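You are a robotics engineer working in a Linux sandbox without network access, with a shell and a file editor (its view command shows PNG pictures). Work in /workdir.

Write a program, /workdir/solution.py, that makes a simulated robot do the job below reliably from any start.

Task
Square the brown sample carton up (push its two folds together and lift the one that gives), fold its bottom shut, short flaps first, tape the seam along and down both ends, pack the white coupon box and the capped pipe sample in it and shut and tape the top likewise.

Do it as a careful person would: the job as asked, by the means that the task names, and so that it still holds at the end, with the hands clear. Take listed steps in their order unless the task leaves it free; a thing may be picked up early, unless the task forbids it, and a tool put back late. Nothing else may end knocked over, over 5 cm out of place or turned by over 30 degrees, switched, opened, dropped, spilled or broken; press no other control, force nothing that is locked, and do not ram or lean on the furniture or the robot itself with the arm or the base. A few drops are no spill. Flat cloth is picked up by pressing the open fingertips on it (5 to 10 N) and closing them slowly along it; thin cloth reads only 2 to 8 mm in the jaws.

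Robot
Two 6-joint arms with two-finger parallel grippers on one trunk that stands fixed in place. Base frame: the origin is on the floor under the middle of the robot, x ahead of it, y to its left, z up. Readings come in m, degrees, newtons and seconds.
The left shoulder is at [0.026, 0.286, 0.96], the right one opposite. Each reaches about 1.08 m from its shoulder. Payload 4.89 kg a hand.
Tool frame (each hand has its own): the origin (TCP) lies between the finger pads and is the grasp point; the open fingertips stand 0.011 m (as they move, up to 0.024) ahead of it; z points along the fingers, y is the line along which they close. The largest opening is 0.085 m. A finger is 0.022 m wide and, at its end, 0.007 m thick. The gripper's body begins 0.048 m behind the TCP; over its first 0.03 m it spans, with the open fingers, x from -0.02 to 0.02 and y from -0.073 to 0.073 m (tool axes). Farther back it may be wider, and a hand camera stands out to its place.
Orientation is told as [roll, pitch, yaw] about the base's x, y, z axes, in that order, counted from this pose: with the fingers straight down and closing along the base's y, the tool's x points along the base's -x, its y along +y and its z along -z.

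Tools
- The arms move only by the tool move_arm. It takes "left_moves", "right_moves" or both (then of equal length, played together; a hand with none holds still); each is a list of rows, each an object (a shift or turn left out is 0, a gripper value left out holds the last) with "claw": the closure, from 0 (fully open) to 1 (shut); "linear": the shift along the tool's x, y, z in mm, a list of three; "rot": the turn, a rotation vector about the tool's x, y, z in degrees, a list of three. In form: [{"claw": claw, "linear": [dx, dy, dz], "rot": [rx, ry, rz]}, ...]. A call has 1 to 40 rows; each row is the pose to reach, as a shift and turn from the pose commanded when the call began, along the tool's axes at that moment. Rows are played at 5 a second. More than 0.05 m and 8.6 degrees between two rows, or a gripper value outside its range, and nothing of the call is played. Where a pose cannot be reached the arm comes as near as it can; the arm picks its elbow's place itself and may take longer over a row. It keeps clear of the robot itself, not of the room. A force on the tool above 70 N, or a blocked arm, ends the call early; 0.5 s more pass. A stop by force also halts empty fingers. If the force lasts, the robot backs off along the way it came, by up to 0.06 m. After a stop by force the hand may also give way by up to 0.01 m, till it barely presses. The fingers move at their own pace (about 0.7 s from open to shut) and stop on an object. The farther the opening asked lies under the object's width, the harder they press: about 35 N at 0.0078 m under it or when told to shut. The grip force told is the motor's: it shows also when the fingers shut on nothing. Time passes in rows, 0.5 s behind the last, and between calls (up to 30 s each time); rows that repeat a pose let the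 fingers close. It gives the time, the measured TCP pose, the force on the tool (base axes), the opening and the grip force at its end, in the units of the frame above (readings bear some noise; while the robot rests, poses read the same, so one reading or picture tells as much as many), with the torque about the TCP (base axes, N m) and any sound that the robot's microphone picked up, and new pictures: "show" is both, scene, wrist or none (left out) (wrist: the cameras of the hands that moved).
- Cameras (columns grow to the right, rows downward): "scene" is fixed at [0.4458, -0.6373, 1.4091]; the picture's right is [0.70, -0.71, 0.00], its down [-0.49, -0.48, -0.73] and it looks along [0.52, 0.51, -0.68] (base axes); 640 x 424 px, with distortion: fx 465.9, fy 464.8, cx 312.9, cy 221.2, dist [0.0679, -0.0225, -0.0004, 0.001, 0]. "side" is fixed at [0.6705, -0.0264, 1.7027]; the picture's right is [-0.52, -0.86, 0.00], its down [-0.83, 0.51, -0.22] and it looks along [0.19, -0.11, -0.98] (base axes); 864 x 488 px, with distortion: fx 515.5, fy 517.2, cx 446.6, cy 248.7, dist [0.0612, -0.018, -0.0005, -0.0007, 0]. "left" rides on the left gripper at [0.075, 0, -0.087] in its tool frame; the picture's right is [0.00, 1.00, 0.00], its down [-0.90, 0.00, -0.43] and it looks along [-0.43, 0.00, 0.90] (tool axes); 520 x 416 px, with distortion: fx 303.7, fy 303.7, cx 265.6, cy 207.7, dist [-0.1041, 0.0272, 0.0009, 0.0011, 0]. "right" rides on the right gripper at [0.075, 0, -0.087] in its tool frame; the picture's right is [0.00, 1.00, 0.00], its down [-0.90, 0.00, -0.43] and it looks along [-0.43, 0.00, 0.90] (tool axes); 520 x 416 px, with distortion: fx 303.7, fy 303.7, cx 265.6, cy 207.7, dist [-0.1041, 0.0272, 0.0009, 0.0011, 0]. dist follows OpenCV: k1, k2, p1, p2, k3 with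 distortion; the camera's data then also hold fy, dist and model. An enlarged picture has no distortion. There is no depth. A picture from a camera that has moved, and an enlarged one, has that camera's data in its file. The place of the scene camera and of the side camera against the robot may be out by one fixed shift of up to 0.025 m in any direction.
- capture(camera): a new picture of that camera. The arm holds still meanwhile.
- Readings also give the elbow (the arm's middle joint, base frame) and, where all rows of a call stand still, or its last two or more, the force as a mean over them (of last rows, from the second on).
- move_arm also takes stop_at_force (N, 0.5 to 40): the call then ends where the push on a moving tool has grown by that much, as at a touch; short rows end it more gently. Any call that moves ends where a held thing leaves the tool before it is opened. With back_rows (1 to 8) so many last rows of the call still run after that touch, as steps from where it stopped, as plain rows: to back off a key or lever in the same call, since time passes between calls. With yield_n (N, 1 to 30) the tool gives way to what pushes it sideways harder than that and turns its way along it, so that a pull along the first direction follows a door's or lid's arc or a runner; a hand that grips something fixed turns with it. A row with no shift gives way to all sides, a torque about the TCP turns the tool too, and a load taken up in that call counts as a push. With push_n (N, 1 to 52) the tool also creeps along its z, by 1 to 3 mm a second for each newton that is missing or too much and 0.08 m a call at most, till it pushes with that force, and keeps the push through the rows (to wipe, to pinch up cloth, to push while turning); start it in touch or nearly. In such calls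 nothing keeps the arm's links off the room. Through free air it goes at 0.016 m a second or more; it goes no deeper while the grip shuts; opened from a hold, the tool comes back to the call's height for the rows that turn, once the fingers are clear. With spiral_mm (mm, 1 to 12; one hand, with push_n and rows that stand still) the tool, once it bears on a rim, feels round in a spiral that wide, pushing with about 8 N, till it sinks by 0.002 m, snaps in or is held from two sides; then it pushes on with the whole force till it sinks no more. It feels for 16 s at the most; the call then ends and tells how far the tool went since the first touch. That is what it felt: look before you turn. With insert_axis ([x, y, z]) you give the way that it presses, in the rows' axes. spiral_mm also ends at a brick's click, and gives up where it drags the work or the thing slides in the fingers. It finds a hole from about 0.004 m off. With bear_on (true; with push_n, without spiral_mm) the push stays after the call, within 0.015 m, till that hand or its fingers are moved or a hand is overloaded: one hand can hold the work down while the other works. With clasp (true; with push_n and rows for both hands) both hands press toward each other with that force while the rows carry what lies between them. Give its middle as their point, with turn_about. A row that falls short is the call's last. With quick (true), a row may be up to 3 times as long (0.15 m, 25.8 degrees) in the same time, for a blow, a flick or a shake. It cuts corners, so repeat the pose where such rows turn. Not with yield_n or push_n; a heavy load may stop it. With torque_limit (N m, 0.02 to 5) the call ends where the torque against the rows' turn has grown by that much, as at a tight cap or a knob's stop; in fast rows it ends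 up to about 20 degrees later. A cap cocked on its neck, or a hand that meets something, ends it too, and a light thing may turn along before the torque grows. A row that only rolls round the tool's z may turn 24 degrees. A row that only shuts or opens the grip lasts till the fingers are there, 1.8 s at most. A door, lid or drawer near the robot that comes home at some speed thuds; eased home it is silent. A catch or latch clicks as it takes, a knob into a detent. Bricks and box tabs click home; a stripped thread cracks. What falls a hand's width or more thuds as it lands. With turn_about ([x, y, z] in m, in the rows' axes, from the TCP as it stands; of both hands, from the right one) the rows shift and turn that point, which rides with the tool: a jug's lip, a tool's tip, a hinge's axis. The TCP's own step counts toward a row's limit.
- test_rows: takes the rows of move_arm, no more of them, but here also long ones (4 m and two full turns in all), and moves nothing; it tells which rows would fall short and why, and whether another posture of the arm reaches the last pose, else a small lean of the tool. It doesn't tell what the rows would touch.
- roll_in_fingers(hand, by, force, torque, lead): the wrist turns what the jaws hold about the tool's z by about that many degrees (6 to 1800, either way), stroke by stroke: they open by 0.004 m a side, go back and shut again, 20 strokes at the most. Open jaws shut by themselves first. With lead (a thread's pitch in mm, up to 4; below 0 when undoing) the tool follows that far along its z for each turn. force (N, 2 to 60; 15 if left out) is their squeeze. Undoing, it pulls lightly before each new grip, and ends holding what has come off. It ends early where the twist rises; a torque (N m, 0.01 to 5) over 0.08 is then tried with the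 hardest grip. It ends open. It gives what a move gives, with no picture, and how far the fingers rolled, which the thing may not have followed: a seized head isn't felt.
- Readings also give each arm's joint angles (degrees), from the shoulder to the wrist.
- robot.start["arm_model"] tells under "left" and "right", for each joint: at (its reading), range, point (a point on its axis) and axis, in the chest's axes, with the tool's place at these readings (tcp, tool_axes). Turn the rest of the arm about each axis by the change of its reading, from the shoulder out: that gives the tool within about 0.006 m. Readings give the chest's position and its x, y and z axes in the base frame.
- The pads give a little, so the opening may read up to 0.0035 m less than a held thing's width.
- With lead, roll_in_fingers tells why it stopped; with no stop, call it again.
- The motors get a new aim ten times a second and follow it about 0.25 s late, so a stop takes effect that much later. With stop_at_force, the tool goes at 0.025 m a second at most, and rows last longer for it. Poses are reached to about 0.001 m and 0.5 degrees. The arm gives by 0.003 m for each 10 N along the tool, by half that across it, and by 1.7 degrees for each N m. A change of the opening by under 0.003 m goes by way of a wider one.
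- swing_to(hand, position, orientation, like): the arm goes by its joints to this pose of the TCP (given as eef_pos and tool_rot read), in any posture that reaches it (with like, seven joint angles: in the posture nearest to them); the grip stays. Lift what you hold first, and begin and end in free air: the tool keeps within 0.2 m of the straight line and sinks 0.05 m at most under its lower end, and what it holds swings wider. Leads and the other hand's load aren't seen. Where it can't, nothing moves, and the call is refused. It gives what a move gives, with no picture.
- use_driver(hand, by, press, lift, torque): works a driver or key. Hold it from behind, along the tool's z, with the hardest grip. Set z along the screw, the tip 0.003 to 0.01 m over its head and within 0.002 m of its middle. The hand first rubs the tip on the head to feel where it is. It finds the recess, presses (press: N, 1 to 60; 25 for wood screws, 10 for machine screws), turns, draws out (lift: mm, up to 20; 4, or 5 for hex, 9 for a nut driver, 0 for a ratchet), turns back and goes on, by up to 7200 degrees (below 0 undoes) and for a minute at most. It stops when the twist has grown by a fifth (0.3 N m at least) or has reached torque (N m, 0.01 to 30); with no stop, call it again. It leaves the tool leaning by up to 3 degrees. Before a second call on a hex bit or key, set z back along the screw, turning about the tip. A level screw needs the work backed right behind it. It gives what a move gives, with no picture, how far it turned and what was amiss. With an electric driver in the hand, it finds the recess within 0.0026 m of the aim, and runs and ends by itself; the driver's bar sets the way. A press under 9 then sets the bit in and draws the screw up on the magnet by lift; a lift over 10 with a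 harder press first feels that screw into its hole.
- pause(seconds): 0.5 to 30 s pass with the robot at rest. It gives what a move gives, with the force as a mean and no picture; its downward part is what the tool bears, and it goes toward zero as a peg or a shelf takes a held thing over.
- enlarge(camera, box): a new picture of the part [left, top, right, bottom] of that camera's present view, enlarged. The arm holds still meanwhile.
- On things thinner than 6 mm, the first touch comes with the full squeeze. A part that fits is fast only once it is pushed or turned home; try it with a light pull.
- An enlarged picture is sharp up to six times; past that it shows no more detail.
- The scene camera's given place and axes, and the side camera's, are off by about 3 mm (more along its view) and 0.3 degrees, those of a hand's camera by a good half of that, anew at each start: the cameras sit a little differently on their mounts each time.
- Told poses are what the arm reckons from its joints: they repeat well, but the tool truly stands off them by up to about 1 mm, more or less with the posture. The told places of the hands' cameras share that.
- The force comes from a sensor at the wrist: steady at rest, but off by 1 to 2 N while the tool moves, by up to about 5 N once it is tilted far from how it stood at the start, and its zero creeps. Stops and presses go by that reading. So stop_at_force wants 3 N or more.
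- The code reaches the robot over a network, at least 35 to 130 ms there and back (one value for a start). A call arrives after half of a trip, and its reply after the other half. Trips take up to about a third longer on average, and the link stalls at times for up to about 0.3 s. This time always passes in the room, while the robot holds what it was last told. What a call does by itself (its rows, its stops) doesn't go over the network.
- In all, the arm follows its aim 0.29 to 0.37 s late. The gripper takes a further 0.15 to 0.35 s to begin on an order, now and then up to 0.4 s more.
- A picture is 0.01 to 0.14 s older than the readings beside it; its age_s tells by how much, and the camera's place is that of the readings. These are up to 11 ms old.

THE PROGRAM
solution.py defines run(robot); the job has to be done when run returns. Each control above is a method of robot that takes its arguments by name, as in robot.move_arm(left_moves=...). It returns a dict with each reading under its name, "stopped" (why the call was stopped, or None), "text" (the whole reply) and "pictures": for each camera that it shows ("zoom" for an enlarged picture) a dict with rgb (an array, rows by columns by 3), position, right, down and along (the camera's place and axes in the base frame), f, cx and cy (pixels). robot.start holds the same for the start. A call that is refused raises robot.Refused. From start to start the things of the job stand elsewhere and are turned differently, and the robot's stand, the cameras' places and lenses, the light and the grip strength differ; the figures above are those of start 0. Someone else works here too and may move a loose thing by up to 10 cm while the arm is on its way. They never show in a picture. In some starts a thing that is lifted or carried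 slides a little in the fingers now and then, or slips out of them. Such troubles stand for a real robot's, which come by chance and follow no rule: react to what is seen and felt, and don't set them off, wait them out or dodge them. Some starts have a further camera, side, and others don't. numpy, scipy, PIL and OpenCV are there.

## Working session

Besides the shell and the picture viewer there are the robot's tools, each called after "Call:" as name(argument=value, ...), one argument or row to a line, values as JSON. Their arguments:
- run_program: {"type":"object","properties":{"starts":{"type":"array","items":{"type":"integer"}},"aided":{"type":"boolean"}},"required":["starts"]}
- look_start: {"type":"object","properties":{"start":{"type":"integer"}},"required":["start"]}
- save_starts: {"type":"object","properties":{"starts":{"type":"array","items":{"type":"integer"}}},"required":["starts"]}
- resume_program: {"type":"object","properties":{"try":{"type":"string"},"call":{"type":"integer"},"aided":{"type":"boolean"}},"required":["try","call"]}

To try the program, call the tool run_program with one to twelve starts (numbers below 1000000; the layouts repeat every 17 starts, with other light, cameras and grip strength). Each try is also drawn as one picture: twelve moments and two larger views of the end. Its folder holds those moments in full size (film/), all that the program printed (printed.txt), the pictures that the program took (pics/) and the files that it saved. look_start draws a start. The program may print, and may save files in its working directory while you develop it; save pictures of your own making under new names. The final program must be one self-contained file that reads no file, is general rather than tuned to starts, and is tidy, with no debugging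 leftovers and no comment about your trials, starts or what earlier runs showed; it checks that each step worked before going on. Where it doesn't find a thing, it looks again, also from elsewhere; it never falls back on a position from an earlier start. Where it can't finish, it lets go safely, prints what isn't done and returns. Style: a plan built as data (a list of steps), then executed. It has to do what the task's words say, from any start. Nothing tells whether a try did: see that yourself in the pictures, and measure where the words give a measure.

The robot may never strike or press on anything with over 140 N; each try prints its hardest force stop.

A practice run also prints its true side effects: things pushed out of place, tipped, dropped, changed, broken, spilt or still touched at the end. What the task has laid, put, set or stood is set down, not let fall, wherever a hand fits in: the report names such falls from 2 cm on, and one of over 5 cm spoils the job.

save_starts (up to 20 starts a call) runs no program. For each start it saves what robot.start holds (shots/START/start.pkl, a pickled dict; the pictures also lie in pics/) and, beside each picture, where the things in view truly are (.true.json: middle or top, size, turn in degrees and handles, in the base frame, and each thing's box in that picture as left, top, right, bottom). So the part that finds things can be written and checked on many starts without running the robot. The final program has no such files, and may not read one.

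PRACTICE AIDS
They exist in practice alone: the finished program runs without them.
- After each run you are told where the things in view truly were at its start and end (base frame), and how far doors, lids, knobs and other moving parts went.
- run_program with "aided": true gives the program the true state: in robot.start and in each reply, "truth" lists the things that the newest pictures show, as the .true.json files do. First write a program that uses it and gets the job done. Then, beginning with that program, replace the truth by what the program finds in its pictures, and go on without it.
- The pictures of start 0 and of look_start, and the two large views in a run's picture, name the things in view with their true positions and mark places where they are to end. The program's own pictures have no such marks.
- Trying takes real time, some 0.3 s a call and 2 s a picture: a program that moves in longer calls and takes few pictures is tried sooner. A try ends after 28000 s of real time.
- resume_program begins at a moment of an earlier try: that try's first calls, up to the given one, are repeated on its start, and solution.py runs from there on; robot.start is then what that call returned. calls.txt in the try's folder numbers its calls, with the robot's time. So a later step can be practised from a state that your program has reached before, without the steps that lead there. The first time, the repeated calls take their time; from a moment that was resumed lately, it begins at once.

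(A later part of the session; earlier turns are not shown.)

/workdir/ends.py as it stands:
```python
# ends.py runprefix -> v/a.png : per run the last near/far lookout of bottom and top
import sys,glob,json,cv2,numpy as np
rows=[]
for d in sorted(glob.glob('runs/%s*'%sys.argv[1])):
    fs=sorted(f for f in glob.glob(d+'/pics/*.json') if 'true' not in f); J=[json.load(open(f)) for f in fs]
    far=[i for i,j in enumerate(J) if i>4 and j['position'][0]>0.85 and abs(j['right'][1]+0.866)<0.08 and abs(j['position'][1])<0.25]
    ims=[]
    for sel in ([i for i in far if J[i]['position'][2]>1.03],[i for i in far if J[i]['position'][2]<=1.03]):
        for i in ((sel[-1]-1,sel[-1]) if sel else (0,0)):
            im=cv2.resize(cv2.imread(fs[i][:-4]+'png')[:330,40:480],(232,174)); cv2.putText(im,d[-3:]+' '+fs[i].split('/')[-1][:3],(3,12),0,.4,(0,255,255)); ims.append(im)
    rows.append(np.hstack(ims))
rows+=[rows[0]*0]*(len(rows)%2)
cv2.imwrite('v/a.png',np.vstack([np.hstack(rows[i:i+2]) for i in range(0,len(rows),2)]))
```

```bash
cd /workdir && python3 ends.py 072
```

```text
(no output)
```

View /workdir/v/a.png

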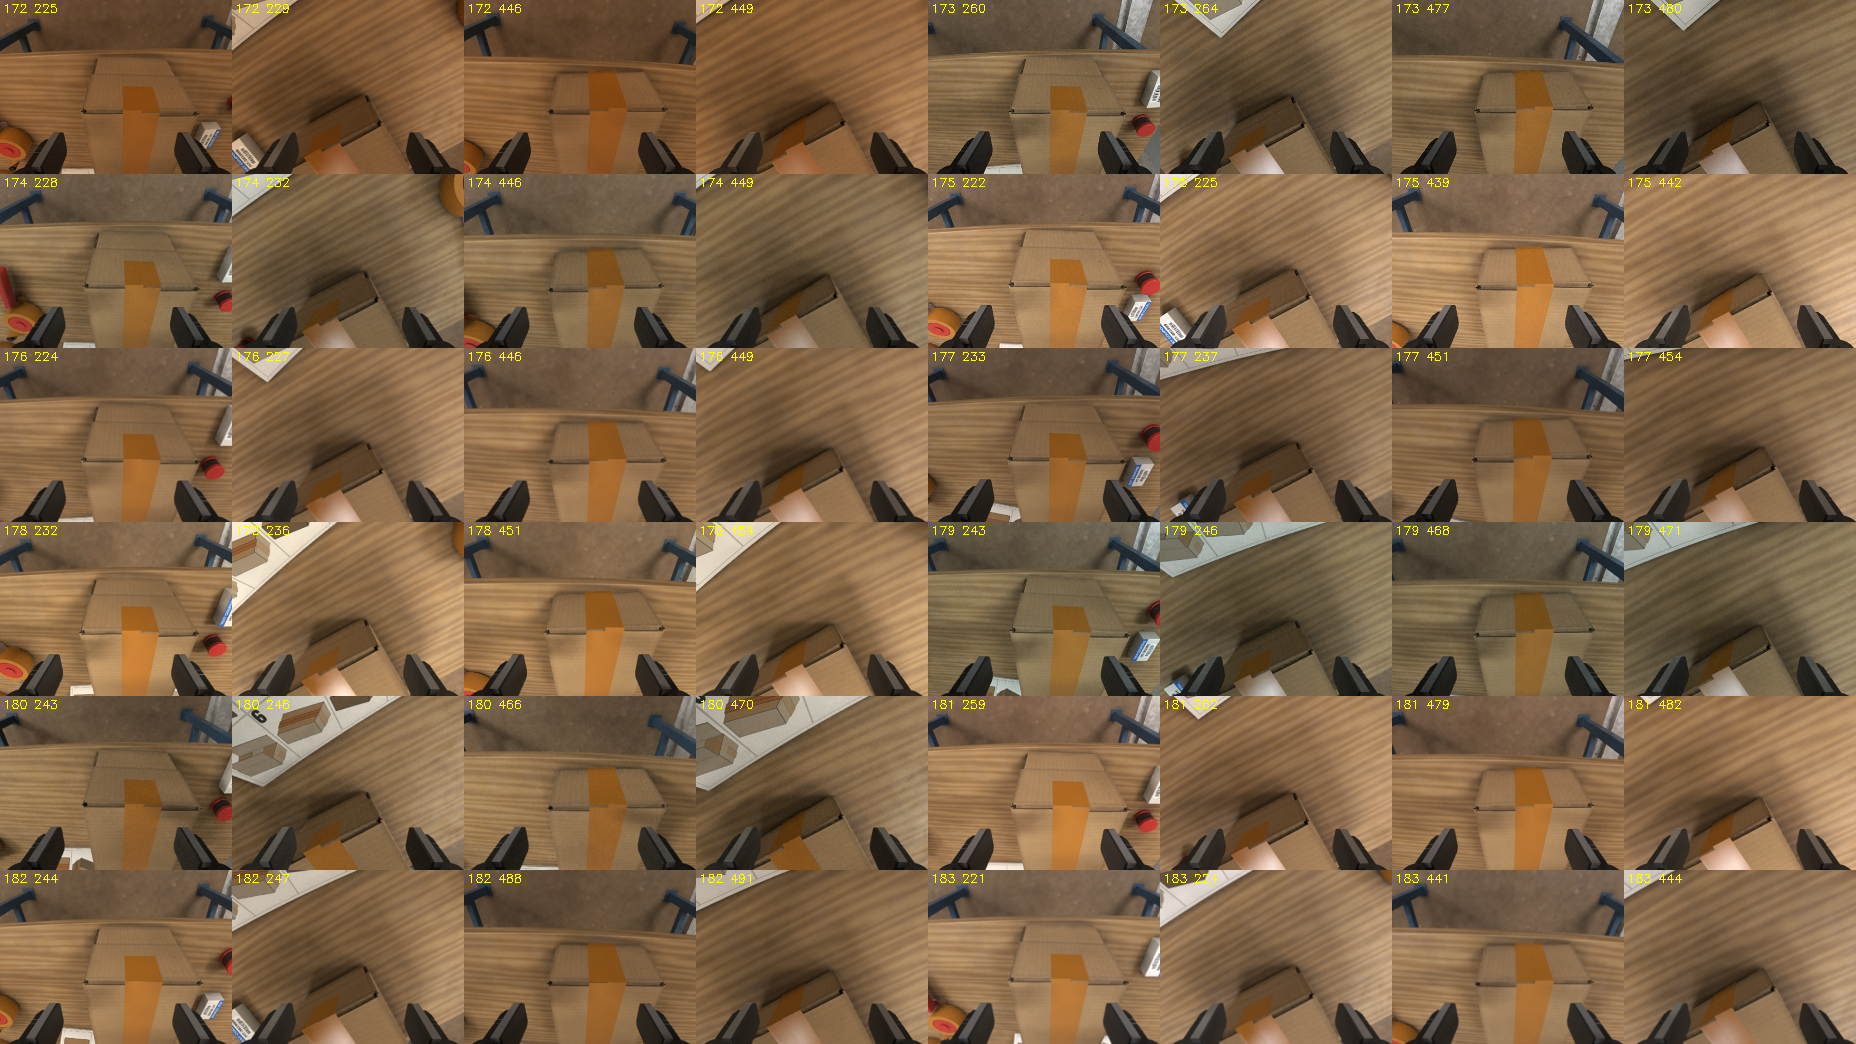

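View /workdir/runs/072_start182/film.png

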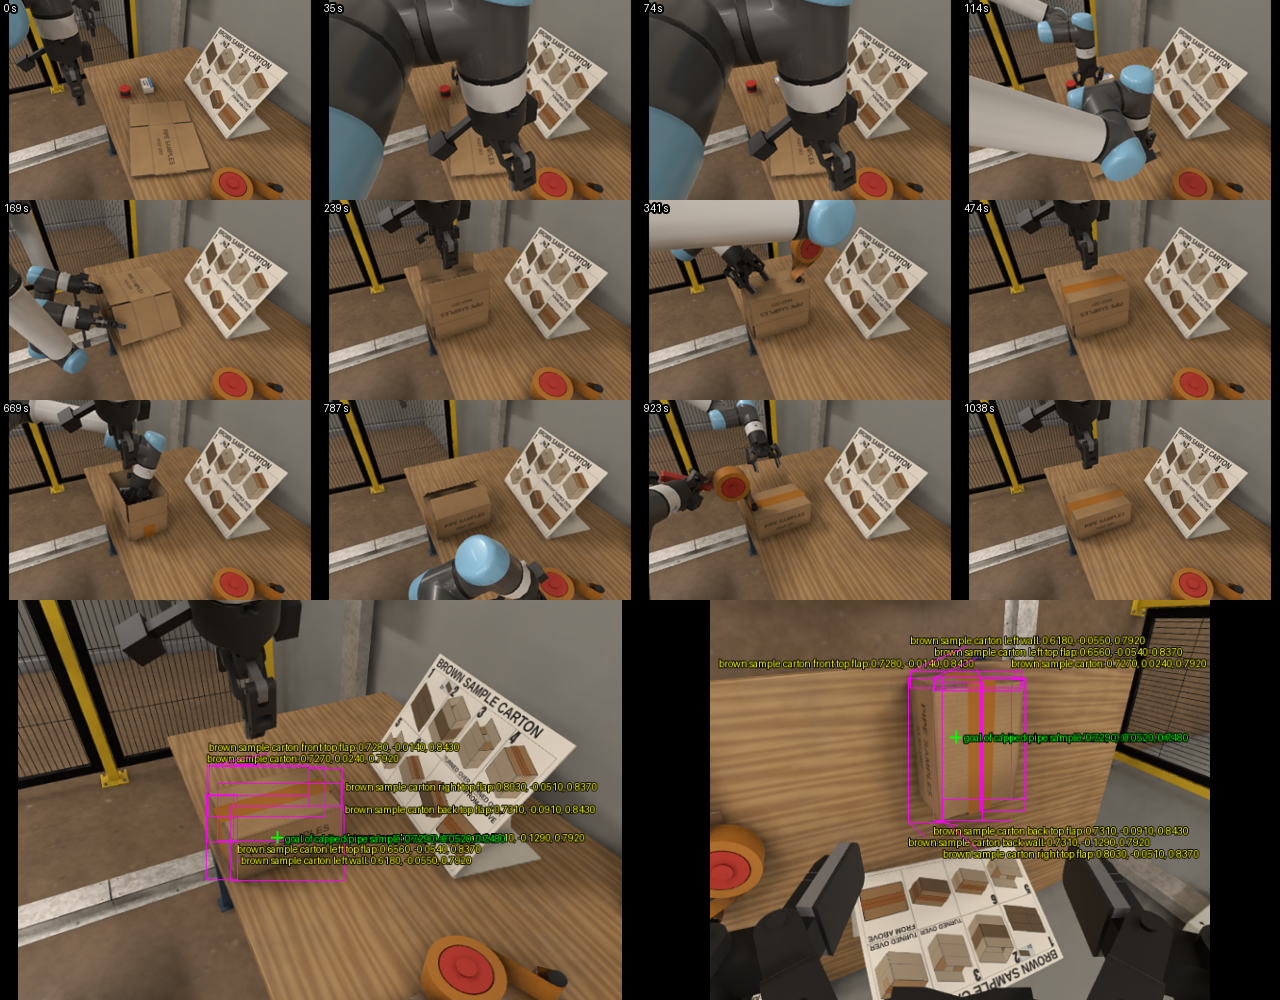

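```bash
cd /workdir && cmp solution.py old/final_072.py && cmp solution.py runs/072_start183/solution.py && echo same; grep -nE "open\(|imwrite|pickle|truth|debug|TODO|print\(" solution.py; python3 -m pyflakes solution.py 2>/dev/null; for d in runs/{044,049,060,065,067,068}_start*; do grep -q "packed, shut and taped" $d/printed.txt || { echo "== $d"; head -2 $d/printed.txt | cut -c1-150; tail -1 $d/printed.txt | cut -c1-70; }; done; ls -d runs/{044,049,060,065,067,068}_start* | wc -l
```

```text
same
1556:        print(f"Trouble at '{name}': {problem}")
1578:            print("Not done: " + "; ".join(left.name for left in PLAN[k:]) + ".")
1580:    print("The carton is packed, shut and taped.")
== runs/044_start105
Trouble at 'slide the flat carton between the hands': the flat carton is not on the work spot
Trouble at 'tape the bottom': no tape was heard coming off the roll
Not done: tape the bottom; leave the tape gun in its place after the b
== runs/049_start115
Trouble at 'pack the coupon box': the left fingers stand 0.0000 m apart, not 0.0500 m
Trouble at 'pack the coupon box': the coupon box does not show in the carton
Not done: fold the top's long flaps; tape the top; leave the tape gun 
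== runs/049_start116
Trouble at 'leave the tape gun in its place after the bottom': the tape gun is nowhere in sight
Trouble at 'leave the tape gun in its place after the bottom': the tape gun is not back in its place
Not done: leave the tape gun in its place after the bottom; tip the ca
== runs/049_start118
Trouble at 'leave the tape gun in its place after the bottom': a move ended early: stopped in row 2 (right hand): the force on the tool changed by as 
Trouble at 'leave the tape gun in its place after the bottom': the tape gun is not back in its place
Not done: leave the tape gun in its place after the bottom; tip the ca
== runs/049_start121
Trouble at 'tape the bottom': a move ended early: stopped in row 13 (right hand): the held thing left the tool; the commanded pose is now the measured
Trouble at 'tape the bottom': the carton does not have the shape that it should
Not done: tape the bottom; leave the tape gun in its place after the b
== runs/065_start140
Trouble at 'tape the bottom': a move ended early: stopped in row 11 (right hand): the held thing left the tool; the commanded pose is now the measured
Trouble at 'tape the bottom': the carton does not have the shape that it should
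Not done: tape the top; leave the tape gun in its place after the top.
72
```

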